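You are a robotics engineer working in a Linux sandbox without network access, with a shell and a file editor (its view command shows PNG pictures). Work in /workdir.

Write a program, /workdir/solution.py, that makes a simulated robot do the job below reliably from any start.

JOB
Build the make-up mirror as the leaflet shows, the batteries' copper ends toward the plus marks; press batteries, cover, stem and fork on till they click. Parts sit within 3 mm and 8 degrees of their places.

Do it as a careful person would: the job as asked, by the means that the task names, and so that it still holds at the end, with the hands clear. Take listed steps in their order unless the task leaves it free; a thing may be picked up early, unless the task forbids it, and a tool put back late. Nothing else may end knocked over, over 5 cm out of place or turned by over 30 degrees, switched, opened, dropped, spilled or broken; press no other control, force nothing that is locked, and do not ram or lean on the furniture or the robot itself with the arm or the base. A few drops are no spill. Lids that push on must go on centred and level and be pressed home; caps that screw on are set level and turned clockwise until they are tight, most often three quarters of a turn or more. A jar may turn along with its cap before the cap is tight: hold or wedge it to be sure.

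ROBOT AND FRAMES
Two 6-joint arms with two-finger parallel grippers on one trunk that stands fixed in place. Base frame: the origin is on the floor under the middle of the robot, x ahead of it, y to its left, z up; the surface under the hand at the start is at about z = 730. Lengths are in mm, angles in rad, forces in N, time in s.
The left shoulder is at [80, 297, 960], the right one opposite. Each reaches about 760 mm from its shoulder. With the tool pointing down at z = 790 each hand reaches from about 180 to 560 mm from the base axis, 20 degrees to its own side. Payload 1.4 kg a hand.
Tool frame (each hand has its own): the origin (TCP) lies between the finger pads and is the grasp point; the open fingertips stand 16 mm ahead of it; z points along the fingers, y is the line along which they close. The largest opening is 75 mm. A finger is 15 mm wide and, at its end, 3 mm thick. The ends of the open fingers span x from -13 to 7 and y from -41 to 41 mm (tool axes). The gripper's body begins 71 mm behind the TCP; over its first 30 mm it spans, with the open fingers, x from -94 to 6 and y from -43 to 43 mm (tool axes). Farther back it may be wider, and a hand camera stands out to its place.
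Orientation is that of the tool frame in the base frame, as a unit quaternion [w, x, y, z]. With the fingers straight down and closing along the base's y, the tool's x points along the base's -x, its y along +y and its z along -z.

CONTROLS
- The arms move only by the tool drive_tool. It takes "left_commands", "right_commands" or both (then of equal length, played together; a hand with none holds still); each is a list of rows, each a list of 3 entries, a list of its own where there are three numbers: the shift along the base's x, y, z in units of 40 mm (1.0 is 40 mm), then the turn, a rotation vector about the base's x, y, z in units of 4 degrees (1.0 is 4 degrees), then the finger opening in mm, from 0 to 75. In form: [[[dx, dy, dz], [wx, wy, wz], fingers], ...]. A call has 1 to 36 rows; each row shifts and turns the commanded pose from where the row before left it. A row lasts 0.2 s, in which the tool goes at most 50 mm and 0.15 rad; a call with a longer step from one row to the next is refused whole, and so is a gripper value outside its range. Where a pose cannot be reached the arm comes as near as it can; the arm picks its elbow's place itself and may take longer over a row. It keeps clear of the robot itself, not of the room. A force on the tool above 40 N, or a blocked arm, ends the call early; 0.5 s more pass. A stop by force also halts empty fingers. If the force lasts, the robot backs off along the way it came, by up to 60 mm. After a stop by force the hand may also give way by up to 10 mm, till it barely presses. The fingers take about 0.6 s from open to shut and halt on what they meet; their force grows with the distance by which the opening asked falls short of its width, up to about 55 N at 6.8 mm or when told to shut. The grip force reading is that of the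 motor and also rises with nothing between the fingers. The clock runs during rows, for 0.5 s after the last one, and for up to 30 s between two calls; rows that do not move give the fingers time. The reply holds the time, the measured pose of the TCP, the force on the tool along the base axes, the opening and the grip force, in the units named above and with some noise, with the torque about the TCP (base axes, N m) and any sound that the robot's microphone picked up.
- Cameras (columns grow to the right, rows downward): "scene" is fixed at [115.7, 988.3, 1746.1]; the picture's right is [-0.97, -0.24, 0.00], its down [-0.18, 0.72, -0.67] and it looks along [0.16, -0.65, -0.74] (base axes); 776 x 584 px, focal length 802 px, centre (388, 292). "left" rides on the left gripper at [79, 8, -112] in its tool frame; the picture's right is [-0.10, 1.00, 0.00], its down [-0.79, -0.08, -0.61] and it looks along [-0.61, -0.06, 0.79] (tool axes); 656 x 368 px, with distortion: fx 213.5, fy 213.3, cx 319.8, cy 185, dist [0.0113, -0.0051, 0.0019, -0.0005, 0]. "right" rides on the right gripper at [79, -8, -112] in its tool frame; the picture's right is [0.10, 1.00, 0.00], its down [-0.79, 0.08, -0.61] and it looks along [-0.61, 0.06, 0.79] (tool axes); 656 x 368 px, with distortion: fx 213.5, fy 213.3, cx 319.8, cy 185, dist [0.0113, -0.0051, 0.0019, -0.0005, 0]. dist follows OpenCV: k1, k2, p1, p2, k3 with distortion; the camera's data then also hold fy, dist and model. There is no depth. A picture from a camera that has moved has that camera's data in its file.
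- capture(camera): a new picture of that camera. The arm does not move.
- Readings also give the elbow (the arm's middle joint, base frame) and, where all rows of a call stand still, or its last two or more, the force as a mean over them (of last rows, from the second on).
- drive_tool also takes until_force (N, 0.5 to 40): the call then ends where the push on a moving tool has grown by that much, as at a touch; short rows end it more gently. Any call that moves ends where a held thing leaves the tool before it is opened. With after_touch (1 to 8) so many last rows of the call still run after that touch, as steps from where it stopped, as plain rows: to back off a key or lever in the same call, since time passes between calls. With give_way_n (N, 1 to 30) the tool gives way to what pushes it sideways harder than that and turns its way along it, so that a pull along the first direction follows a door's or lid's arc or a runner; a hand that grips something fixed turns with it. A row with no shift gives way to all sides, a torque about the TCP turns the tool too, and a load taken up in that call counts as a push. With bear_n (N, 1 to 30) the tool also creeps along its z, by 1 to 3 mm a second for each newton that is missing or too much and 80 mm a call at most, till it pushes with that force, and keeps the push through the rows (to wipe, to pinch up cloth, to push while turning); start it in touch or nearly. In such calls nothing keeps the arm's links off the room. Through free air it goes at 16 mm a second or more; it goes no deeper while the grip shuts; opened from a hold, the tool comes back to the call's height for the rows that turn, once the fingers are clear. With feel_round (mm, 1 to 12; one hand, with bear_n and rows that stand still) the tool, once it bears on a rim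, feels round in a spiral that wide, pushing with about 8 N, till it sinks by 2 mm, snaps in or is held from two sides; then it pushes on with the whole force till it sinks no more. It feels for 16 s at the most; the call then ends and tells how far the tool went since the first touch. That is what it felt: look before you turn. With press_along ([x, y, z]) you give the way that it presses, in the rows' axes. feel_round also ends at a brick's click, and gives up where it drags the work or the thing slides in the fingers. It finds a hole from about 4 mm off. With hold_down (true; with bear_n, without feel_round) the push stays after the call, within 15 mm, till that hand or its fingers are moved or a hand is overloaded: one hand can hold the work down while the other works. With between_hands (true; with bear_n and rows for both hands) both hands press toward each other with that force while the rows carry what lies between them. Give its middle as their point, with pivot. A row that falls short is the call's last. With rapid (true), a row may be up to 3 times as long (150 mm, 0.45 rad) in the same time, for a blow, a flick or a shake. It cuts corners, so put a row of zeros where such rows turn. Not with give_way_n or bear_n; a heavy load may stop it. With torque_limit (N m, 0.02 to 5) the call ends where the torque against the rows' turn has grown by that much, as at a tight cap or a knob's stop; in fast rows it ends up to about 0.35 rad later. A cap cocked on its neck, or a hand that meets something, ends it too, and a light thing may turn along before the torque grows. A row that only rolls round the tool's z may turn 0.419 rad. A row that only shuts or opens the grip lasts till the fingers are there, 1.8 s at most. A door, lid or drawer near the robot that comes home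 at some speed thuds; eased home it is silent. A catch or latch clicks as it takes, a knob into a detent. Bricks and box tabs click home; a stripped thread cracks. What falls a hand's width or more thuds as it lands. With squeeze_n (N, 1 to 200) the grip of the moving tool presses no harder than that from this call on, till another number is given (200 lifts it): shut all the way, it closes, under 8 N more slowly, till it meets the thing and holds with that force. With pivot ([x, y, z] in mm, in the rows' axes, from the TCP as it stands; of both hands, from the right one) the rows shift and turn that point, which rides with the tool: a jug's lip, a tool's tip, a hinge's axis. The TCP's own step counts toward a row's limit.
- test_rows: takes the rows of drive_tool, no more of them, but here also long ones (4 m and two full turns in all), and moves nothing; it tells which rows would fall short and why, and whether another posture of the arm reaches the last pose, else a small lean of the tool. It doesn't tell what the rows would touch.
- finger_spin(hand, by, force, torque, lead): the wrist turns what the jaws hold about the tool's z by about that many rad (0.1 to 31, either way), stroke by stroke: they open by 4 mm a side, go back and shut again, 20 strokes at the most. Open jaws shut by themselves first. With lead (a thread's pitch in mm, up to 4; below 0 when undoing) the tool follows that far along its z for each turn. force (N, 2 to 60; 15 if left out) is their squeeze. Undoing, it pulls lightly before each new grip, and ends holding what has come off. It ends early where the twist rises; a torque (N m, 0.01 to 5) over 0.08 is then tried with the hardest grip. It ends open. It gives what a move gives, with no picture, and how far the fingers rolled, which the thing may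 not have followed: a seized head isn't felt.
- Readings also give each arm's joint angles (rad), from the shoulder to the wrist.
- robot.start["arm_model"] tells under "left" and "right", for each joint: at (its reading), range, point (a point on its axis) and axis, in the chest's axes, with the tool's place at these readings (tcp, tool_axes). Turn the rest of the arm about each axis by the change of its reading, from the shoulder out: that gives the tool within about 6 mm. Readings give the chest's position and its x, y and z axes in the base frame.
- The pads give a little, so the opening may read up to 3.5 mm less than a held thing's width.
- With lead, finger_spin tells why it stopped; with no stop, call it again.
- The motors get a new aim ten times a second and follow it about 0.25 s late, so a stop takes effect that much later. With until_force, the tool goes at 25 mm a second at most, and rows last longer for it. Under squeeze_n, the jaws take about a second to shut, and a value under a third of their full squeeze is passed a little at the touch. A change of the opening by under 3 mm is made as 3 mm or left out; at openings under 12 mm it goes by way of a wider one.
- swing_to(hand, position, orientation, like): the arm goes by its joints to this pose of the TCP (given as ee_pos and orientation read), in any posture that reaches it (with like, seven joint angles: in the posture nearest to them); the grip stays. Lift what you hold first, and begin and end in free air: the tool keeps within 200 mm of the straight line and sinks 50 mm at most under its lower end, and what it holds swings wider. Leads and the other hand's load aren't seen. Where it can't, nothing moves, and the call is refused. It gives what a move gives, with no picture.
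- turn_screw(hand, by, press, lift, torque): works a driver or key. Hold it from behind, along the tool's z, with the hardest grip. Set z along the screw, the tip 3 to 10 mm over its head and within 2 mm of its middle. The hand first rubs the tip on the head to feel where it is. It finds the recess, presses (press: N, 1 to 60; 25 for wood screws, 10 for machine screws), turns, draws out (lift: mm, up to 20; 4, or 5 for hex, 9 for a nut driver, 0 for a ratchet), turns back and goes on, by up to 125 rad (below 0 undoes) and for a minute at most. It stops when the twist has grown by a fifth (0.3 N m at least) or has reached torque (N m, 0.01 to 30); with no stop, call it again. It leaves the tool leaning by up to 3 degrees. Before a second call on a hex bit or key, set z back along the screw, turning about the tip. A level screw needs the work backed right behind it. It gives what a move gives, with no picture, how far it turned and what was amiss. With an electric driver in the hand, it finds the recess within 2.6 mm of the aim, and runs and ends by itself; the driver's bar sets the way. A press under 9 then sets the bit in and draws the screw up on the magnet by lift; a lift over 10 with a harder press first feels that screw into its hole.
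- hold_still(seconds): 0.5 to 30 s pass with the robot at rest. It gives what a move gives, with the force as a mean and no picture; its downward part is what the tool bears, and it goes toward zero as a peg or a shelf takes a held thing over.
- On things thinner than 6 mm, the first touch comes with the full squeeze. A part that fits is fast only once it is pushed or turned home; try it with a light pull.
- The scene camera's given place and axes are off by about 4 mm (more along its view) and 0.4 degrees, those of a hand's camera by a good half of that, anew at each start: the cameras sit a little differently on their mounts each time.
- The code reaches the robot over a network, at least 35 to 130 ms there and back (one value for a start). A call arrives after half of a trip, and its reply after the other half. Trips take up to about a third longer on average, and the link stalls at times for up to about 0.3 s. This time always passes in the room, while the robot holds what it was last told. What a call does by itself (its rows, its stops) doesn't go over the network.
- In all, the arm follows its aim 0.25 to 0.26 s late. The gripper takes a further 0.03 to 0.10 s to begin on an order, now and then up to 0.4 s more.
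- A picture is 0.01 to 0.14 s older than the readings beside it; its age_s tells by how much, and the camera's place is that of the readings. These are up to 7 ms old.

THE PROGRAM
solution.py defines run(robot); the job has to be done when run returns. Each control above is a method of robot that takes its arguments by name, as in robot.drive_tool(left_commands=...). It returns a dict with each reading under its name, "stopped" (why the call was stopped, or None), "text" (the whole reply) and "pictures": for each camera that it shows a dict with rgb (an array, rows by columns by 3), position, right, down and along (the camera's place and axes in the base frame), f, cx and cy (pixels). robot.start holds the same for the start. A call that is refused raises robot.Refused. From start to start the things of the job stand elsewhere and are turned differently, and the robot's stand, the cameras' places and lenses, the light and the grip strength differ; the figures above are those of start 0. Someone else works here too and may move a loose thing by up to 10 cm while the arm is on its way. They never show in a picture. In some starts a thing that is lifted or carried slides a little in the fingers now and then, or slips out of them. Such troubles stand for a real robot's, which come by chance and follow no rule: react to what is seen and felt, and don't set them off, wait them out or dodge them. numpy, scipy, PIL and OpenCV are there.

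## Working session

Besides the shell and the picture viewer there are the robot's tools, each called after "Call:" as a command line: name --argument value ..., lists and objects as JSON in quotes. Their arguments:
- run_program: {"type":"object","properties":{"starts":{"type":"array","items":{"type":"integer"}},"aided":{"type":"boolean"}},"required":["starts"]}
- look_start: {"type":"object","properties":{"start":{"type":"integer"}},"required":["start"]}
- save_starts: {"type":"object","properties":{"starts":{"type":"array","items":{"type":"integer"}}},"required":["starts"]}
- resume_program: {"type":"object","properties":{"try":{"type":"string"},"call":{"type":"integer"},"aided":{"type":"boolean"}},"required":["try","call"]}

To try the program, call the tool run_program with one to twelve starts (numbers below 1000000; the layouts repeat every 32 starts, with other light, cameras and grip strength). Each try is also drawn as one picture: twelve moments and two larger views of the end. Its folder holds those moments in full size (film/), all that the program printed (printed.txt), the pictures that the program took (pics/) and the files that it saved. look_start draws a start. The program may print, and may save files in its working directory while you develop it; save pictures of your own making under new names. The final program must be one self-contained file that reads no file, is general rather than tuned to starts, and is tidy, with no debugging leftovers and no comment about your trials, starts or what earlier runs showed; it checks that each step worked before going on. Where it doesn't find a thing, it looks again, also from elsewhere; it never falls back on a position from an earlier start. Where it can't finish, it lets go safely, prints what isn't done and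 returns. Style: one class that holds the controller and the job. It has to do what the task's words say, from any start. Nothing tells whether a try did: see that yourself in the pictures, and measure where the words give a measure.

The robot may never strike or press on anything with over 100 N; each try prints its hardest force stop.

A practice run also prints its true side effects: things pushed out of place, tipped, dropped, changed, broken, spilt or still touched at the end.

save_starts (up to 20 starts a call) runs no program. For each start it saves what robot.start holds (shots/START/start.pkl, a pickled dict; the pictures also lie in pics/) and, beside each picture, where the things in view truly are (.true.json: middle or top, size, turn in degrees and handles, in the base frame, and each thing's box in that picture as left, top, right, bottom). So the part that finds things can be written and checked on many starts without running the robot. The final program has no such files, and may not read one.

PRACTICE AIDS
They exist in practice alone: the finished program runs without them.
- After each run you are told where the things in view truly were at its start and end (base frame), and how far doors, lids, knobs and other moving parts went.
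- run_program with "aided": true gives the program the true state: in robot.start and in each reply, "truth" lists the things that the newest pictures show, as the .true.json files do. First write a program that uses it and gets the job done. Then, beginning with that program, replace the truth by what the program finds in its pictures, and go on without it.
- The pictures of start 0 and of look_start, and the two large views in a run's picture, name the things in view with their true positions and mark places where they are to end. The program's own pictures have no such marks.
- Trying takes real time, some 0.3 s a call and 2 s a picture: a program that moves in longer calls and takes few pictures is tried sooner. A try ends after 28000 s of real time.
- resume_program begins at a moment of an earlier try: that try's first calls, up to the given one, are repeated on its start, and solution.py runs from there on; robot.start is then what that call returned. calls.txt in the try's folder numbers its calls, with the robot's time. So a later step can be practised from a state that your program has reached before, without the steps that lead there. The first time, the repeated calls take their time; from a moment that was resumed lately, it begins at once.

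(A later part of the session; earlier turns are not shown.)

```bash
cd /workdir && cat src/h_job.py && cat src/c_vision.py
```

```text
    # ------------------------------------------------------------ the job

    def back_off(self):
        """Takes each hand that is close to something away from it."""
        for hand in HANDS:
            if self.clearance(hand, self.posture(hand)[None], alone=True)[0] < 12:
                away, T = steps(0, BACK, 15), self.tool(hand)
                with suppress(Failure):
                    self.withdraw(hand, shift(z=away) @ T if self.held(hand) else T @ shift(z=-away))

    def advance(self, name):
        """Takes the next step toward having a part in its seat."""
        in_hand = self.in_hand(name)
        if in_hand:
            self.check_grip(name)
        for lost in ('base', name):
            if lost in self.lost:
                return self.find(lost)
        if not in_hand and (self.heard_click or self.finishing_tries < 3 and self.sits_within(name, (4, 4, 8), 12)):
            return self.finish(name)
        move = self.plan_move(name)
        if move.cost > HOPELESS and not in_hand and self.inspect(name):
            move = self.plan_move(name)
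        swing = 0 if in_hand else self.best_swing(name, move.cost)
        if swing:
            return self.draw_board(swing)
        if np.isinf(move.cost):
            if in_hand:
                self.put_back(name)
            raise self.lose(name, 'cannot be moved by either hand')
        if not in_hand:
            self.take(name, move)
        elif move.seated:
            self.seat(name, move.goal)
        else:
            self.set_down(name, move.goal)

    def install(self, name):
        """Gets a part into its seat, trying anew after each trouble."""
        self.failed_holds, self.heard_click, self.finishing_tries, troubles = [], False, 0, []
        for _ in range(60):
            try:
                self.advance(name)
            except Failure as trouble:
                troubles.append(str(trouble))
                self.back_off()
            if name in self.done:
                return
            if len(troubles) > 11 or sum('not found' in trouble for trouble in troubles) > 2:
                break
        raise Failure('; '.join(dict.fromkeys(troubles)))

    def build(self):
        try:
            self.take_stock(self.survey())
            for name in PARTS:
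                self.install(name)
            self.done.remove('dish')
            self.install('dish')
        except Exception as trouble:
            print('Giving up: %s.' % trouble)
        for hand in HANDS:
            with suppress(Failure, self.robot.Refused):
                if self.held(hand):
                    self.put_back(self.held(hand), for_good=True)
                self.park(hand)
        if PARTS.keys() - self.done:
            print('Not fitted: %s.' % ', '.join(name for name in PARTS if name not in self.done))

# ---------------------------------------------------------------- pictures
# A view holds a picture, its lens, the camera's pose in the room and, as screens, the shapes that block its sight.

def ramp(x, zero, one):
    return np.clip((x - zero) / (one - zero), 0, 1)


def material_maps(image):
    """How much each pixel looks like each material, from 0 to 255."""
    r, g, b = np.moveaxis(image, -1, 0)
    total = r + g + b
    warm, green = (r - b) / (total + 0.1), (g - (r + b) / 2) / (total + 0.1)
    yellow = cv2.GaussianBlur(np.log((g + 0.03) ** 2 / ((r + 0.03) * (b + 0.03))), (0, 0), 0.6)
    floor = (np.abs(warm) > 0.08) & (total > 0.8)
    if floor.sum() > 2000:
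        light, yellow = total / np.percentile(total[floor], 60), yellow - np.median((yellow + 0.06 * (warm < 0))[floor])
    else:
        light, yellow = total / 2, yellow - 0.13
    blue = ramp(warm, -0.02, -0.09) * ramp(green, 0.08, 0.04)
    wood = ramp(warm, 0.07, 0.13) * ramp(green, -0.025, -0.005)
    maps = {BLUE: blue, PINK: (1 - blue) * (1 - wood) * ramp(total, 0.45, 0.9),
            WHITE: ramp(np.abs(warm - 0.012), 0.085, 0.045) * ramp(light, 0.4, 0.7) * ramp(green, 0.06, 0.03),
            BRASS: ramp(warm, 0.02, 0.08) * (0.25 + 0.75 * ramp(yellow, 0.03, 0.14)), GREEN: ramp(green, 0.05, 0.11) * ramp(warm, 0.1, 0.03),
            COPPER: ramp(warm, 0.05, 0.15) * np.maximum(ramp(green, 0.005, -0.02), 0.6 * ramp(light, 0.8, 0.55))}
    return {material: np.rint(255 * m).astype(np.uint8) for material, m in maps.items()}


def develop(picture):
    image = cv2.GaussianBlur(np.asarray(picture['rgb'], np.float32) / 255, (0, 0), 0.6)
    return dict(image=image, maps=material_maps(image), dist=picture['dist'],
                focal=np.array([picture['f'], picture['fy']]), centre=np.array([picture['cx'], picture['cy']]) - 0.5)


def project(view, points):
    """Pixels of points that are given in the camera's frame."""
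    x, y = np.moveaxis(points[..., :2] / np.maximum(points[..., 2:], 1e-3), -1, 0)
    k1, k2, p1, p2, k3 = view.dist
    r = np.minimum(x * x + y * y, 4.0)
    gain = 1 + r * (k1 + r * (k2 + r * k3))
    bent = np.stack([x * gain + 2 * p1 * x * y + p2 * (r + 2 * x * x), y * gain + p1 * (r + 2 * y * y) + 2 * p2 * x * y], -1)
    return bent * view.focal + view.centre


def in_picture(view, points, border=3):
    pixels = project(view, points)
    return (points[..., 2] > 20) & ((pixels > border) & (pixels < np.array(view.image.shape[1::-1]) - 1 - border)).all(-1)


def sample(image, pixels):
    pixels = pixels.astype(np.float32)
    return cv2.remap(image, pixels[..., 0], pixels[..., 1], cv2.INTER_LINEAR, borderMode=cv2.BORDER_REPLICATE)


def unscreened(view, points, but=None, more=0.0):
    """Which points, given in the camera's frame, no screen of the view hides; that named by but is left out."""
    centres = carry(inverse(view.camera), view.balls[:, :3])
    ahead = unit(points) @ centres.T
    along = np.clip(ahead, 0, norm(points)[:, None])
    free = (along * (along - 2 * ahead) + norm(centres) ** 2 > view.balls[:, 3] ** 2).all(1)
    for name, shape, T, grow in view.screens:
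        if name != but and free.any():
            grow += more
            back = inverse(T) @ view.camera
            local = carry(back, points[free])
            ends = (np.array([shape.low - grow, shape.high + grow])[:, None] - local) / (back[:3, 3] - local + 1e-9)
            near = np.maximum(ends.min(0).max(1), 0) < np.minimum(ends.max(0).min(1), 1)
            free[np.flatnonzero(free)[near]] = ~screened(shape, local[near], back[:3, 3], grow)
    return free


def visible_bits(view, name, shape, M):
    """The bits of edge that show when the shape has the pose M in the camera's frame, about one for every two pixels."""
    eye = inverse(M)[:3, 3]
    bits = shape.bits
    rays = unit(eye - bits[:, :3])
    a, b = (rays * bits[:, 6:9]).sum(1), (rays * bits[:, 9:12]).sum(1)
    bend = (bits[:, 6:9] * bits[:, 9:12]).sum(1)
    rim = a * b < 0
    i = np.flatnonzero(rim | (((bend < 0.85) | (bend > 0.99999)) & (a > 0) & (b > 0)))
    i = i[in_picture(view, carry(M, bits[i, :3]))]
    points = carry(M, bits[i, :3])
    pixels = project(view, points)
    along = (project(view, points + 0.1 * bits[i, 3:6] @ M[:3, :3].T) - pixels) * 10
    run = np.cumsum(np.minimum(norm(along) * bits[i, 13], 6))
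    keep = np.flatnonzero(np.diff(run // 2, prepend=0) > 0)
    length = np.diff(run[keep], prepend=0)
    free = ~screened(shape, bits[i[keep], :3], eye, -0.25)
    free[free] = unscreened(view, points[keep[free]], name)
    keep, i = keep[free], i[keep[free]]
    across = unit(along[keep])[:, ::-1] * (1, -1)
    normal = unit(np.abs(b[i])[:, None] * bits[i, 6:9] + np.abs(a[i])[:, None] * bits[i, 9:12])
    outward = project(view, points[keep] + 0.1 * normal @ M[:3, :3].T) - pixels[keep]
    across *= np.where((across * outward).sum(1) < 0, -1, 1)[:, None]
    return Record(local=bits[i, :3], points=points[keep], pixels=pixels[keep], across=across, rim=rim[i],
                  material=bits[i, 12].astype(int), length=length[free])


def edge_evidence(view, seen, offsets):
    """For each bit and each offset across it: the colour step there, and how well it fits the bit, from 0 to 1."""
    pitch = offsets[1] - offsets[0]
    near, far = max(1, round(1 / pitch)), max(1, round(2.5 / pitch))
    wide = offsets[0] + pitch * np.arange(-far, len(offsets) + far)
    pixels = seen.pixels[:, None] + wide[:, None] * seen.across[:, None]
    beside = seen.across[:, None, ::-1] * (1, -1)
    colours = sum(sample(view.image, pixels + k * beside) for k in (-1, 0, 1)) / 3

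    def rise(profile, span):
        return profile[:, far + span:len(wide) - far + span] - profile[:, far - span:len(wide) - far - span]

    step = norm(rise(colours, near))
    strength = 1 - np.exp(-np.maximum(step - 0.02, 0) / 0.15)
    fit = 0.45 * strength
    for material, likeness in view.maps.items():
        mine = seen.rim & (seen.material == material)
        if mine.any():
            fit[mine] = strength[mine] * np.maximum(0.35 - 0.65 * rise(sample(likeness, pixels[mine]) / 255, far), 0)
    return step, fit


def gather(terms, D, reach, pitch):
    """Stacks the evidence of all terms about the pose D, with how each bit moves across itself as D is twisted."""
    offsets = steps(-reach, reach, pitch)
    rows = []
    for view, name, shape, before, after in terms:
        seen = visible_bits(view, name, shape, before @ D @ after)
        if len(seen.local):
            pull = np.stack([((project(view, seen.points + 0.1 * axis) - seen.pixels) * seen.across).sum(1) * 10
                             for axis in (before @ D)[:3, :3].T], 1)
            rows.append((np.c_[pull, np.cross(carry(after, seen.local), pull)], np.minimum(seen.length, 3) / 3, seen.rim,
                         *edge_evidence(view, seen, offsets)))
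    if not rows:
        return None
    J, weight, rim, step, fit = (np.concatenate(column) for column in zip(*rows))
    return Record(J=J, weight=weight, rim=rim, step=step, fit=fit, offsets=offsets)


def search(found, prior, gone, random):
    """The twist that best lays the bits on the evidence, found by breeding random tries."""
    pick = random.permutation(len(found.J))[:350]
    J, weight = found.J[pick], found.weight[pick] * min(1.0, 60 / found.weight[pick].sum())
    pitch, reach = found.offsets[1] - found.offsets[0], found.offsets[-1]
    moved = (J.T * weight) @ J / weight.sum()
    best = np.zeros((1, 6))
    for spread, brood, keep in ((0.4, 1200, 40), (0.2, 20, 30), (0.1, 20, 16), (0.05, 25, 8), (0.025, 30, 1)):
        blur = max(0.4 * spread * reach / pitch, 0.6)
        table = cv2.GaussianBlur(cv2.dilate(found.fit[pick], np.ones((1, int(blur) * 2 + 1))), (0, 1), blur)
        table = np.pad(table, ((0, 0), (1, 1)), constant_values=table.mean()) * weight[:, None]
        root = np.linalg.cholesky(np.linalg.inv(3 * moved / (spread * reach) ** 2 + prior * (0.4 / spread)))
        tries = np.vstack([best, np.repeat(best, brood, 0) + random.normal(size=(len(best) * brood, 6)) @ root.T])
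        columns = np.clip(np.rint((tries @ J.T + reach) / pitch).astype(int) + 1, 0, table.shape[1] - 1)
        score = table[np.arange(len(J)), columns].sum(1) - 0.5 * (((tries + gone) @ prior) * (tries + gone)).sum(1)
        best = tries[np.argsort(-score)[:keep]]
    return best[0]


def polish(found, prior, gone):
    """The twist that draws the bits onto their nearest fitting colour steps, and the information that these give.
    Blur makes a whole outline look a little too wide or too narrow, which is fitted as a seventh value."""
    a, b, c = found.step[:, :-2], found.step[:, 1:-1], found.step[:, 2:]
    peak = (b >= a) & (b > c)
    reach, pitch = found.offsets[-1], found.offsets[1] - found.offsets[0]
    at = np.where(peak, found.offsets[1:-1] + pitch * 0.5 * (a - c) / np.minimum(a - 2 * b + c, -1e-6), 0)
    merit = peak * found.fit[:, 1:-1]
    choice = np.arange(len(at)), (merit * np.exp(-(at / reach) ** 2 * 1.5)).argmax(1)
    at, d, J, prior = at[choice], np.zeros(7), np.c_[found.J, found.rim], np.pad(prior, (0, 1))
    for scale in (reach / 2, reach / 4, 0.5, 0.5):
        weight = found.weight * merit[choice] / (1 + ((at - J @ d) / scale) ** 2)
        information = (J.T * weight) @ J + np.diag([0] * 6 + [0.3 ** -2])
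        d = np.linalg.solve(information + prior, J.T @ (weight * at) - prior[:, :6] @ gone)
    hits = merit[choice] * np.exp(-0.5 * ((at - J @ d) / 0.7) ** 2)
    return d[:6], (information - np.outer(information[6], information[6]) / information[6, 6])[:6, :6], hits


def register(terms, spread, random):
    """Fits one pose D to the pictures, given that it lies about so far (6 values or a covariance) from none.

    A term (view, name, shape, before, after) says that the shape shows at before @ D @ after in the view's camera.
    The result's score is the mean fit of the outline, from 0 to 1, its support the count of bits that were seen,
    and its merit the evidence for it less what its unlikeliness costs."""
    cover = np.diag(np.square(spread)) if np.ndim(spread) == 1 else spread
    prior, D = np.linalg.inv(cover), np.eye(4)
    nothing = Record(pose=D, score=0.0, support=0.0, merit=-99.0, information=np.zeros((6, 6)))
    found = gather(terms, D, 1, 1)
    if found is None:
        return nothing
    reach = np.clip(2.8 * np.sqrt(np.percentile(((found.J @ cover) * found.J).sum(1), 80)), 4, 60)
    while reach >= 4 and found is not None:
        D = D @ twist(search(gather(terms, D, round(reach), 1.0), prior, untwist(D), random))
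        found, reach = gather(terms, D, 1, 1), reach / 3
    for reach in (3, 2, 2):
        found = gather(terms, D, reach, 0.5)
        if found is None:
            return nothing
        d, information, hits = polish(found, prior, untwist(D))
        D = D @ twist(d)
    evidence, support = hits @ found.weight, found.weight.sum()
    return Record(pose=D, score=evidence / (found.weight @ np.where(found.rim, 1, 0.45)), support=support, information=information,
                  merit=evidence * min(1, 60 / support) - 0.5 * untwist(D) @ prior @ untwist(D))


def roll_shown(view, kind, M):
    """The turn about its axis by which a nearly round part shows in a view to be rolled from the pose M, if it clearly is."""
    part, rolls, merits = ROUND[kind], steps(-44, 44, 2) * DEG, []
    if kind == 'mirror' and abs(unit(M[:3, 3]) @ M[:3, 1]) < 0.25:
        return np.eye(4)
    for roll in rolls:
        seen, merit = visible_bits(view, kind, part.marks, M @ turn(part.axis, roll)), 0.0
        for sign in (1, -1) if len(seen.local) else ():
            merit += sign * edge_evidence(view, seen, steps(-1, 1, 0.5))[1].mean(1) @ np.minimum(seen.length, 4)
            seen.across = seen.across[:, ::-1] * (1, -1)
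        merits.append(merit)
    roll, evidence = rolls[np.argmax(merits)], max(merits) - merits[len(rolls) // 2]
    return turn(part.axis, roll * (evidence > part.least + 4 * abs(roll)))


# ---------------------------------------------------------------- finding things

def relief(things):
    """A map of the heights of the table and of all that is low in the given shapes and poses, one pixel to the mm."""
    heights = np.full((2 * MAP, 2 * MAP), TABLE, np.float32)
    solids = [carry(T, s.corners) for shape, T in things for s in shape.solids]
    for corners in sorted(solids, key=lambda c: c[:, 2].max()):
        top = corners[:, 2].max()
        if top < BOARD + 50:
            cv2.fillConvexPoly(heights, cv2.convexHull(np.rint(corners[:, :2] + MAP).astype(np.int32)), top + (top > BOARD + 1))
    return heights


def ground(heights, points):
    """The heights of a relief under the points."""
    pixels = np.clip(np.rint(points[..., :2] + MAP), 0, 2 * MAP - 1).astype(int)
    return heights[pixels[..., 1], pixels[..., 0]]


def settled(heights, kind, T):
    """The pose in which a thing comes to rest on a relief when it is let down from the pose T."""
    middle = middle_of(kind, T)
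    for reach in (0.12, 0.12, 0.12, 0.12, 0.03):
        tilts = shift(*middle) @ twist(np.c_[np.zeros((81, 3)), np.transpose(grid(*[np.linspace(-reach, reach, 9)] * 2)), np.zeros(81)])
        tries = tilts @ shift(*-middle) @ T
        points = carry(tries, SHAPES[kind].bits[::2, :3])
        lifts = (ground(heights, points) - points[..., 2]).max(1)
        best = np.argmin(lifts + 2 * norm(untwist(tilts)[:, 3:]))
        T, middle = shift(z=lifts[best]) @ tries[best], middle + (0, 0, lifts[best])
    return T


def plan(views, points, materials, but=None):
    """For each material, how much the points (rows by columns) look like it on the whole; and how many views show them."""
    sums, count = np.zeros((len(materials),) + points.shape[:2], np.float32), np.zeros(points.shape[:2], np.float32)
    for view in views:
        local = carry(inverse(view.camera), points)
        free = in_picture(view, local)
        free[free] = unscreened(view, local[free], but, 3.0)
        pixels, weight = project(view, local), free * np.minimum(1, (380 / norm(local)) ** 2)
        sums += weight * np.array([sample(view.maps[m], pixels) for m in materials]) / 255
        count += weight
    return sums / np.maximum(count, 0.3), count


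def stamp(polygons, pitch, size, grow=0):
    """A picture of convex polygons, grown by so much, about its middle."""
    picture = np.zeros((8 * size + 4, 8 * size + 4), np.uint8)
    for corners in polygons:
        hull = cv2.convexHull(np.rint(corners[:, :2] * 4 / pitch + 4 * size + 1.5).astype(np.int32))
        cv2.fillConvexPoly(picture, hull, 1)
        cv2.polylines(picture, [hull], True, 1, 1 + round(8 * grow / pitch))
    return cv2.resize(picture.astype(np.float32), (2 * size + 1, 2 * size + 1), interpolation=cv2.INTER_AREA)


def likely_places(views, solids, period, frame, points, allowed, count, but=None, rim=(5, 15)):
    """Poses on the level of a frame, with their scores, at which the footprint of solids best fits the views' colours."""
    xs, ys, pitch = points[0, :, 0], points[:, 0, 1], points[0, 1, 0] - points[0, 0, 0]
    materials = sorted({s.material for s in solids} & set(views[0].maps))
    likeness, seen = plan(views, carry(frame, points), materials, but)
    seen = np.minimum(seen / 0.3, 1)
    size, angles = int((max(norm(s.corners[:, :2]).max() for s in solids) + rim[1]) / pitch) + 1, np.arange(0, period, 6) * DEG
    scores = np.zeros((len(angles), len(ys), len(xs)))
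    for k, angle in enumerate(angles):
        for material, layer in zip(materials, likeness):
            polygons = [carry(turn(2, angle), s.corners) for s in solids if s.material == material]
            inside, around = stamp(polygons, pitch, size), stamp(polygons, pitch, size, rim[1]) - stamp(polygons, pitch, size, rim[0])
            for sign, kernel in ((1, inside), (-1, around)):
                total, share = (cv2.filter2D(m, -1, kernel / kernel.sum(), borderType=cv2.BORDER_CONSTANT) for m in (layer, seen))
                scores[k] += sign * allowed * total / np.maximum(share, 0.6) / len(materials)
    places = []
    for _ in range(count):
        k, row, column = np.unravel_index(scores.argmax(), scores.shape)
        places.append((scores[k, row, column], frame @ shift(xs[column], ys[row]) @ turn(2, angles[k])))
        apart = np.abs((angles - angles[k] + period * DEG / 2) % (period * DEG) - period * DEG / 2)
        scores[(apart < 45 * DEG)[:, None, None] & (np.hypot(xs[None] - xs[column], ys[:, None] - ys[row]) < 30)] = -1
    return places


def best_views(views, name, point, count):
    """Those of the views that show the point best, from different sides."""
    def shows(view):
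        local = carry(inverse(view.camera), point[None])
        return in_picture(view, local, 12)[0] and unscreened(view, local, name)[0]

    left, chosen = [v for v in views if shows(v)], []
    while left and len(chosen) < count:
        rays, taken = ([v.camera[:3, 3] - point for v in group] for group in (left, chosen))
        alike = [max([unit(r) @ unit(t) for t in taken] + [0]) for r in rays]
        chosen.append(left.pop(np.argmin(norm(np.array(rays)) * (1 + np.array(alike) ** 8))))
    return chosen


def fit_thing(views, name, kind, T, spread, random):
    """Fits a thing that stands near the pose T; the spread is that of its middle, along and about the room's axes."""
    middle = shift(*middle_of(kind, T))
    fit = register([(v, name, SHAPES[kind], inverse(v.camera) @ middle, inverse(middle) @ T) for v in views], spread, random)
    fit.pose = middle @ fit.pose @ inverse(middle) @ T
    return fit


def level(xs, ys):
    return np.stack(np.broadcast_arrays(xs[None], ys[:, None], 0.0), -1)


def seek(views, board, heights, name, kind, random, around=None, reach=0, known=(), count=4):
    """Fits of a thing that lies on a relief: at the known poses, and within reach of a point or else on and near the board."""
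    if around is None:
        points = level(steps(-480, 480, 4), steps(TABLE_EDGE, 330, 4))
        allowed = norm(np.maximum(np.abs(points[..., :2]) - (330, 150), 0)) < 125
    else:
        x, y, _ = carry(inverse(board), around[None])[0]
        wide = reach + norm(SHAPES[kind].high - SHAPES[kind].low) / 2 + 15
        points = level(steps(x - wide, x + wide, 2.5), steps(max(y - wide, TABLE_EDGE), y + wide, 2.5))
        allowed = norm(points[..., :2] - (x, y)) < reach
    floor = cv2.GaussianBlur(ground(heights, carry(board, points)), (0, 0), 4) - BOARD
    places, fits = [], []
    for rest, period in RESTS[kind]:
        solids = placed(rest, SHAPES[kind]).solids
        height = max(solids, key=lambda s: np.ptp(s.corners, axis=0).prod()).corners[:, 2].mean()
        solids = [s for s in solids if s.corners[:, 2].min() < height < s.corners[:, 2].max()]
        points[..., 2] = floor + height
        places += [(likeness, place @ rest) for likeness, place in likely_places(views, solids, period, board, points, allowed, count, name)]
    most = max(likeness for likeness, _ in places)
    places = [(likeness, settled(heights, kind, T)) for likeness, T in places if likeness > max(0.12, 0.6 * most)]
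    for likeness, T in places + [(most, T) for T in known]:
        fits.append(fit_thing(best_views(views, name, middle_of(kind, T), 4), name, kind, T, np.r_[4, 4, 2.5, np.array([5, 5, 6]) * DEG], random))
        fits[-1].merit = fits[-1].score * min(1, fits[-1].support / 60) + 0.3 * likeness
    return fits


def find_board(views):
    points = level(steps(0, 900, 8), steps(-700, 700, 8))
    place = likely_places(views, SHAPES['board'].solids, 180, shift(z=BOARD), points, 1, 1, rim=(5, 50))[0][1]
    return place @ turn(2, PI if place[1, 0] > 0 else 0)


def find_leaflet(views, board, random):
    """The leaflet leans back from its lower edge, which shows as the near side of a white patch on the table."""
    points = level(steps(-450, 450, 5), steps(120, 420, 5)) + (0, 0, TABLE - BOARD)
    white = plan(views, carry(board, points), [WHITE], 'leaflet')[0][0]
    sheet, before = [oblong(210, (-96, -76), 0)], [oblong(240, (-120, -98), 0), oblong((-240, -215), (-98, -76), 0), oblong((215, 240), (-98, -76), 0)]
    angles = steps(-36, 36, 1.5) * DEG
    kernels = [[stamp([carry(turn(2, a), p + (0, 96, 0)) for p in polygons], 5, 52) for polygons in (sheet, before)] for a in angles]
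    scores = np.array([cv2.filter2D(white, -1, a / a.sum() - b / b.sum(), borderType=cv2.BORDER_CONSTANT) for a, b in kernels])
    k, row, column = np.unravel_index(scores.argmax(), scores.shape)
    T = board @ shift(*points[row, column]) @ turn(2, angles[k]) @ shift(0, 96)
    return fit_thing(best_views(views, 'leaflet', carry(T, np.array([[0, -60, 70]]))[0], 6), 'leaflet', 'leaflet', T,
                     np.r_[6, 10, 0.5, np.array([0.1, 0.1, 2]) * DEG], random).pose
```

```bash
cd /workdir && cat src/d_motion.py
```

```text
# What is learnt about the robot and the room as the job goes on, as one vector with its covariance: for each arm the
# error of its foot, of its joints' zeros and of its camera's mount, and a stray error of the joints that fades as they
# move; then how far the board, the base and each part lie from where they were first put down in the model.
FOOT, ZERO, MOUNT, STRAY = ({h: slice(24 * i + 6 * k, 24 * i + 6 * k + 6) for i, h in enumerate(HANDS)} for k in range(4))
PLACE = {name: slice(48 + 6 * i, 54 + 6 * i) for i, name in enumerate(('board', 'base', *PARTS))}
STRAY_SPREAD = np.array([0.08, 0.06, 0.06, 0.11, 0.1, 0.1]) * DEG
ARM_GUESS = np.r_[0, 0, 0, 0, -0.9 * DEG, 0, 0, 0.3 * DEG, np.zeros(16)]
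ARM_ROOT = np.diag(np.r_[3, 4, 2, np.array([0.25, 0.4, 0.1, 2.2, 0.4, 0.5, 2.8, 1.6, 2.8]) * DEG, 1.7, 1.7, 2.2, [0.2 * DEG] * 3, STRAY_SPREAD])
ARM_ROOT[[0, 2, 5, 6], [9, 9, 6, 5]] = 9.5, -1.8, -2.2 * DEG, 0.5 * DEG

# What keeps each arm from its orders, beside friction, is learnt apart: a standing error of each joint and the weight in the hand.
TRAIL_SPREAD = np.r_[np.array([0.06, 0.2, 0.15, 0.12, 0.1, 0.06]) * DEG, 0]
TRAIL_NOISE = np.array([0.2, 0.24, 0.3, 0.28, 0.16, 0.18]) * DEG
NUDGES = np.transpose(grid(*[np.array([0, -0.4, 0.4, -0.75, 0.75, -1.2, 1.2]) * DEG] * 6))


def spread(place, angle):
    """A spread for each of a pose's six values, from mm and degrees; each may be one number or three."""
    return np.r_[place + np.zeros(3), angle * np.full(3, DEG)]


# How far a part may slide in the fingers, in the tool's axes, and how far a thing may be shoved and still be followed.
SLIDE = spread((4, 0.3, 4), (1, 10, 1))
SHOVE = {'board': spread((7, 7, 0), (0, 0, 1.5)), 'base': spread((7, 7, 0), (0, 0, 10)), 'mirror': spread((2, 2, 4), (4, 4, 3)),
         'part': spread((7, 7, 2), (4, 4, 10))}

# How far even a good fit in one picture may be off.
BLUR = {'board': spread(0.4, 0.08), 'base': spread((0.15, 0.15, 0.3), 0.1)}


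class Failure(Exception):
    """A step did not work out."""


class MirrorBuilder:
    """The controller and the job."""

    def __init__(self, robot):
        self.robot = robot
        self.reply = robot.start
        self.random = np.random.default_rng(0)
        self.state = np.r_[ARM_GUESS, ARM_GUESS, np.zeros(6 * len(PLACE))]
        self.doubt = np.zeros((len(self.state),) * 2)
        self.doubt[:24, :24] = self.doubt[24:48, 24:48] = ARM_ROOT @ ARM_ROOT.T
        self.commanded = {h: self.read_pose(h) for h in HANDS}
        self.order = {h: backward(h, self.commanded[h]) for h in HANDS}
        self.trail = {h: np.zeros(7) for h in HANDS}
        self.trail_doubt = {h: np.diag(TRAIL_SPREAD ** 2) for h in HANDS}
        self.last_seen_at = {h: self.motors(h) for h in HANDS}
        self.opening = {h: 75.0 for h in HANDS}
        self.grips = {kind: grips(kind) for kind in ALIKE}
        self.things = {}
        self.lost, self.done, self.adrift = set(), set(), set()
        self.hold, self.taken_at, self.taken_from, self.failed_holds = None, None, None, []
        self.heard_click, self.finishing_tries = False, 0
        self.board_was, self.draws = None, 0
        self.seat_of = {'first battery': ('base', shift(-64, 13, 33)), 'second battery': ('base', shift(-64, -13, 33)),
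                        'cover': ('base', shift(-64, 0, 22)), 'dish': ('base', shift(64, 0, 22)), 'stem': ('base', shift(z=22)),
                        'fork': ('stem', shift(z=84)), 'mirror': ('fork', shift(z=88))}
        self.put('stand', 'stand', np.eye(4))
        self.mount = {}
        for h in HANDS:
            picture = robot.capture(camera=h)['pictures'][h]
            axes = Rotation.from_matrix(np.array([picture[k] for k in ('right', 'down', 'along')]).T)
            self.mount[h] = inverse(self.commanded[h]) @ pose(axes.as_matrix(), picture['position'])

    # ------------------------------------------------------------ where the arms are

    def read_pose(self, hand):
        w, x, y, z = self.reply[hand + '_orientation']
        return pose(Rotation.from_quat([x, y, z, w]).as_matrix(), self.reply[hand + '_ee_pos'])

    def motors(self, hand):
        """The joint readings, refined by the reading of the tool's place, which has more digits."""
        q = joints_from_reading(hand, self.reply[hand + '_joint angles'])
        at = forward(hand, q)[:3, 3]
        J = jacobian(hand, q, at)[:3]
        return q + J.T @ np.linalg.solve(J @ J.T + 2e4 * np.eye(3), self.reply[hand + '_ee_pos'] - at)

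    def gap(self, hand):
        return self.reply[hand + '_finger_gap']

    def bent(self, hand):
        """The motors' angles with what the joints give beyond them."""
        q = self.motors(hand)
        return q - flex(STIFFNESS * (self.order[hand] - q) - burden(hand, q))

    def misreading(self, hand, bent, state=None):
        """How far the joints truly stand beyond such readings."""
        state = self.state if state is None else state
        return warp(hand, bent, state[..., FOOT[hand]]) + state[..., ZERO[hand]] + state[..., STRAY[hand]]

    def posture(self, hand, bent=None, state=None):
        """The true angles of the joints: now, or for other readings and states."""
        bent = self.bent(hand) if bent is None else bent
        return bent + self.misreading(hand, bent, state)

    def reading(self, hand, q, rounds=8):
        """What the joints read in the true postures q."""
        bent = q
        for _ in range(rounds):
            bent = q - self.misreading(hand, within_range(bent))
        return bent

    def leeway(self, hand, q):
        """How far the nearest joint is from its limit, in truth or as read; negative beyond it."""
        room = leeway(q)
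        near = (room > -0.1) & (room < 0.3)
        if near.any():
            room[near] = np.minimum(room[near], leeway(self.reading(hand, q[near], 2)))
        return room

    def tool(self, hand):
        return forward(hand, self.posture(hand))

    def eye(self, hand, state=None):
        """The camera's pose in the tool's frame."""
        return self.mount[hand] @ twist((self.state if state is None else state)[..., MOUNT[hand]])

    # ------------------------------------------------------------ where the things are

    def put(self, name, kind, T, doubt=None, anchor=None, frame=None):
        """Starts afresh on a thing's pose, with a doubt as for looseness. It rides on its anchor, a hand or a thing."""
        self.things[name] = Record(kind=kind, anchor=anchor, home=inverse(self.where(anchor)) @ T)
        if name in PLACE:
            at = PLACE[name]
            self.state[at] = self.doubt[at, :] = self.doubt[:, at] = 0
            self.loosen(name, doubt, frame)

    def looseness(self, name, doubt, frame=None):
        """The covariance of a thing's moving by about so much along and about the axes of a frame, or the room's at its middle."""
        T = self.where(name)
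        frame = shift(*middle_of(self.things[name].kind, T)) if frame is None else frame
        root = untwist(inverse(T) @ frame @ twist(np.diag(doubt) * 1e-3) @ inverse(frame) @ T).T * 1e3
        return root @ root.T

    def loosen(self, name, doubt, frame=None):
        self.doubt[PLACE[name], PLACE[name]] += self.looseness(name, doubt, frame)

    def reckon_moved(self, name, R):
        """Takes a thing to be turned, or shifted a little, by R in its own frame from how it was known."""
        at, axes = PLACE[name], np.kron(np.eye(2), R[:3, :3])
        self.things[name].home = self.things[name].home @ R
        self.state[at], self.doubt[at] = self.state[at] @ axes, axes.T @ self.doubt[at]
        self.doubt[:, at] = self.doubt[:, at] @ axes

    def where(self, name, state=None, bents=None):
        """The pose in the room of a thing or of a hand's tool: as known now, or for other states and readings."""
        state = self.state if state is None else state
        if name is None:
            return np.eye(4)
        if name in HANDS:
            return forward(name, self.posture(name, bents and bents[name], state))
        return self.where(self.things[name].anchor, state, bents) @ self.on_anchor(name, state)

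    def on_anchor(self, name, state=None):
        home = self.things[name].home
        return home @ twist((self.state if state is None else state)[..., PLACE[name]]) if name in PLACE else home

    def held(self, hand):
        """The name of what the hand holds, or None."""
        return next((name for name, thing in self.things.items() if thing.anchor == hand), None)

    def in_hand(self, name):
        return name in map(self.held, HANDS)

    def known(self, name):
        """Whether a thing's place is known, and that of all it rides on."""
        return name not in self.things or name not in self.lost and self.known(self.things[name].anchor)

    def scenery(self, *but):
        """The shapes and poses of the things that are not in a hand, by name."""
        return {name: (SHAPES[t.kind], self.where(name)) for name, t in self.things.items() if t.anchor not in HANDS and name not in but}

    def floor(self, *but):
        """The relief of all things whose place is known."""
        return relief([thing for name, thing in self.scenery(*but).items() if self.known(name)])

    # ------------------------------------------------------------ keeping clear

    def load(self, hand):
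        """The balls that ride on the tool: the hand's own, and points on what it holds."""
        name = self.held(hand)
        if name is None:
            return hand_balls(hand, self.opening[hand])
        return np.vstack([hand_balls(hand, self.gap(hand)), surface_balls(self.things[name].kind, self.on_anchor(name))])

    def clearance(self, hand, q, on_tool=None, scenery=None, alone=False, cap=35.0, give=0.0):
        """For each posture, how far the arm is from the table and the board (lowered by give), from the things,
        from its own shoulder and, unless alone, from the other arm."""
        on_tool = self.load(hand) if on_tool is None else on_tool
        centres, radii = arm_balls(hand, q, on_tool)
        least = np.minimum((centres[..., 2] - radii).min(-1) - TABLE + give, cap)
        for name, (shape, T) in (self.scenery() if scenery is None else scenery).items():
            T = shift(z=-give) @ T if name == 'board' else T
            corners = carry(T, shape.corners)
            near = ((centres > corners.min(0) - cap - radii[:, None]) & (centres < corners.max(0) + cap + radii[:, None])).all(-1)
            i, j = np.nonzero(near & (np.arange(len(radii)) > 0))
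            local = carry(inverse(T), centres[i, j])
            near = np.maximum(local - shape.high, shape.low - local).max(1) - radii[j] < least[i]
            np.minimum.at(least, i[near], distance(shape, local[near]) - radii[j[near]])
        close = fenced(centres, radii) < least + 25
        if close.any():
            least[close] = np.minimum(least[close], fenced(*arm_balls(hand, self.reading(hand, q[close], 1), on_tool)))
        few = np.flatnonzero((radii > 12) | (np.arange(len(radii)) % 7 == 0))
        low, outer = few[few < len(ARM_BALLS[1])], few[few >= len(ARM_BALLS[1]) + len(ARM_BALLS[2])]
        apart = norm(centres[:, low, None] - centres[:, None, outer]) - radii[low, None] - radii[outer]
        least = np.minimum(least, np.where(apart < 0, apart, cap).min((1, 2)))
        if not alone:
            other = other_hand(hand)
            theirs, their_radii = arm_balls(other, self.posture(other), self.load(other))
            for k in np.flatnonzero((their_radii > 12) | (np.arange(len(theirs)) % 7 == 0)):
                least = np.minimum(least, (norm(centres[:, few] - theirs[k]) - radii[few]).min(-1) - their_radii[k] - 25)
        return least

    def between(self, hand, a, b, step=35.0):
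        """Postures from a (left out) to b, such that the tool goes at most about so far from one to the next."""
        T = forward(hand, a + np.linspace(0, 1, 13)[:, None] * (b - a))
        d = untwist(inverse(T[:-1]) @ T[1:])
        count = int(np.ceil(max(norm(d[:, :3]).max(), norm(d[:, 3:]).max() * 320, 0.01) * 12 / step))
        return a + np.linspace(0, 1, count + 1)[1:, None] * (b - a)

    def route(self, hand, goal, tries=50):
        """Postures by way of which the arm gets to the goal with room to spare, or None. Ways are grown from both ends."""
        on_tool, scenery, margin = self.load(hand), self.scenery(), 28.0
        ends = np.array([self.posture(hand), goal])
        room, tips = self.clearance(hand, ends), forward(hand, ends)[:, :3, 3]

        def roomy(q):
            away = norm(forward(hand, q)[:, None, :3, 3] - tips)
            return self.clearance(hand, q, on_tool, scenery) >= np.minimum(margin, (room - 2 + margin / 140 * away).min(1))

        def free(a, b):
            path = self.between(hand, a, b, 20)
            return roomy(path[::-4]).all() and roomy(path).all()

        def shortened(way):
            k = next(k for k in range(len(way) - 1, 0, -1) if k == 1 or free(way[0], way[k]))
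            return [way[k]] + (shortened(way[k:]) if k < len(way) - 1 else [])

        if room[1] < 0 or self.leeway(hand, ends)[1] < -0.12:
            return None
        if free(*ends):
            return [goal]
        trees = [[ends[0]]], [[ends[1]]]
        for attempt in range(tries):
            side = attempt % 2
            way = trees[side][self.random.integers(len(trees[side]))]
            T, by = forward(hand, way[-1]), self.random.uniform(0, 1, (3, 40))
            vias = np.vstack([backward(hand, shift(z=120 * by[0]) @ T @ shift(z=-80 * by[1])),
                              way[-1] + by[0, :, None] * (HIGH - way[-1]) * (0, 1, 1, 0, 0, 0) + 0.4 * by[2, :, None] * self.random.normal(size=(40, 6))])
            vias = np.clip(vias, LOWEST, HIGHEST)
            merit = self.clearance(hand, vias, on_tool, scenery, cap=90.0) - 15 * (norm(vias - way[-1]) + norm(vias - ends[1 - side]))
            via = next((v for v in vias[np.argsort(-merit)[:48:6]] if free(way[-1], v)), None)
            if via is not None:
                trees[side].append(way + [via])
                for other in sorted(trees[1 - side], key=lambda w: -forward(hand, w[-1])[2, 3] + 50 * norm(w[-1] - via))[:4]:
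                    if free(via, other[-1]):
                        return shortened((way + [via] + other[::-1])[::1 - 2 * side])
            if attempt > 8:
                margin = max(8.0, margin - 0.8)
        return None

    # ------------------------------------------------------------ moving

    def send(self, hand, orders, opening=None, rest=1, **options):
        """Sends these angles to the motors, one set a row, and on the way a new opening; tells whether all rows ran."""
        if hand in self.adrift:
            self.take_over(hand)
        rows = []
        for k, goal in enumerate(list(orders) + [None] * rest):
            if opening is not None and k >= len(orders) // 3:
                self.opening[hand] = float(np.clip(opening, 0, 75))
            goal = self.order[hand] if goal is None else within_range(goal)
            for q in self.between(hand, self.order[hand], goal, 45):
                T, last = forward(hand, q), self.commanded[hand]
                turned = Rotation.from_matrix(T[:3, :3] @ last[:3, :3].T).as_rotvec()
                rows.append([((T[:3, 3] - last[:3, 3]) / 40).tolist(), (turned / (4 * DEG)).tolist(), self.opening[hand]])
                self.order[hand], self.commanded[hand] = q, T
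        for k in range(0, len(rows), 36):
            self.reply = self.robot.drive_tool(**{hand + '_commands': rows[k:k + 36]}, **options)
            self.heard_click |= 'snap' in self.reply['text']
            if self.reply['stopped'] or 'short by' in self.reply['text']:
                for each in HANDS if self.reply['stopped'] else [hand]:
                    self.adrift.add(each)
                    self.take_over(each)
                if self.held(hand):
                    self.check_grip(self.held(hand))
                return False
        return True

    def take_over(self, hand):
        """After rows that did not run as told, makes the pose that the tool has now its commanded one."""
        self.commanded[hand], self.order[hand] = self.read_pose(hand), backward(hand, self.read_pose(hand))
        with suppress(self.robot.Refused):
            self.reply = self.robot.swing_to(hand=hand, position=self.reply[hand + '_ee_pos'], orientation=self.reply[hand + '_orientation'],
                                             like=self.reply[hand + '_joint angles'])
            self.adrift.discard(hand)

    def leaning(self, hand, q, point):
        """How far the motors have to be told beyond the posture q for the point to push down with one newton."""
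        return -jacobian(hand, q, point)[2] / STIFFNESS

    def trailing(self, hand, q):
        """The matrix that turns what is learnt of an arm into how far its joints stay behind their orders in the posture q."""
        name = self.held(hand)
        load = middle_of(self.things[name].kind, forward(hand, q) @ self.on_anchor(name)) if name else None
        return np.c_[np.eye(6), -self.leaning(hand, q, load) if name else np.zeros(6)]

    def order_for(self, hand, q, heading):
        """What the motors have to be told for the joints to come to rest at q, each from the side that its heading gives."""
        torques = burden(hand, q)
        lag = (FRICTION + LOAD_FRICTION * np.abs(torques)) * heading + self.trailing(hand, q) @ self.trail[hand]
        return self.reading(hand, q) + flex(STIFFNESS * lag - torques) + lag

    def follow(self, hand, path, opening=None, free=False, **options):
        """Follows the postures of a path. If it runs slowly through free air, it teaches how the joints trail."""
        start = turned = last = self.posture(hand)
        heading, orders = np.zeros(6), []
        for q in path:
            moves = np.abs(q - last) > 0.15 * DEG
            turned = np.where(moves & (np.sign(q - last) != heading), last, turned)
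            heading, last = np.where(moves, np.sign(q - last), heading), np.where(moves, q, last)
            orders.append(self.order_for(hand, np.where(heading, q, start), heading))
        if not self.send(hand, orders, opening, **options):
            raise Failure('the %s arm was held up' % hand)
        now, doubt = self.posture(hand), self.trail_doubt[hand]
        doubt += np.diag(np.square(TRAIL_SPREAD)) * min(0.01 + 0.3 * norm(now - start), 0.3)
        ran = free & ((now - turned) * heading > 0.25 * DEG) & ((last - turned) * heading > 0.5 * DEG)
        H, error = self.trailing(hand, now)[ran], (path[-1] - now)[ran]
        cover = H @ doubt @ H.T + np.diag(TRAIL_NOISE[ran] ** 2)
        gain, limit = doubt @ H.T @ np.linalg.inv(cover), 2.5 * np.sqrt(np.diag(cover))
        self.trail[hand] += gain @ np.clip(error, -limit, limit)
        doubt -= gain @ H @ doubt

    def line(self, hand, start, goal, step):
        """The postures on the tool's straight way from one pose (left out) to another."""
        d = untwist(inverse(start) @ goal)
        count = int(max(norm(d[:3]), 200 * norm(d[3:])) / step) + 1
        return backward(hand, start @ twist(np.linspace(0, 1, count + 1)[1:, None] * d))

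    def glide(self, hand, T, step=5.0, free=True, **options):
        self.follow(hand, self.line(hand, self.tool(hand), T, step), free=free, **options)

    def trim(self, hand, goal, frame, within):
        """Corrects the tool's pose until the origin of a frame in the room, carried along from the goal, is within so much
        along its axes. A joint that moves at all jumps, so only those are moved that are worth their scatter."""
        for _ in range(4):
            q, now = self.posture(hand), self.tool(hand) @ inverse(goal) @ frame
            error = untwist(inverse(now) @ frame) / spread(within, 2)
            if norm(error[:3]) < 1:
                break
            J = np.kron(np.eye(2), frame[:3, :3].T) @ jacobian(hand, q, now[:3, 3]) / spread(within, 2)[:, None]
            costs = norm(NUDGES @ J.T - error) ** 2 + (NUDGES != 0) @ (norm(J.T) * TRAIL_NOISE) ** 2
            self.follow(hand, [q + 1.15 * NUDGES[np.argmin(costs)]])

    def reach(self, hand, goal, opening=None, tries=50):
        """Moves an arm to a posture if there is a free way; tells whether there was."""
        way = self.route(hand, goal, tries)
        if way:
            stops = [self.posture(hand)] + way
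            path = np.vstack(stops[:1] + [self.between(hand, a, b, 18 if self.held(hand) else 35) for a, b in zip(stops, way)])
            self.follow(hand, np.vstack([path[1:-1], self.between(hand, path[-2], goal, 12)]), opening)
        return bool(way)

    def travel(self, hand, goal, opening=None):
        """Moves an arm to a posture, with the other taken out of its way."""
        self.park(other_hand(hand))
        if not self.reach(hand, goal, opening, 60):
            raise Failure('no free way for the %s arm' % hand)

    def park(self, hand):
        """Takes an arm out of the other's way."""
        goal = HIGH + (0.75 if hand == 'left' else -0.75, 0, 0, 0, 0, 0)
        if np.abs(self.posture(hand) - goal).max() > 0.1:
            self.reach(hand, goal)
```

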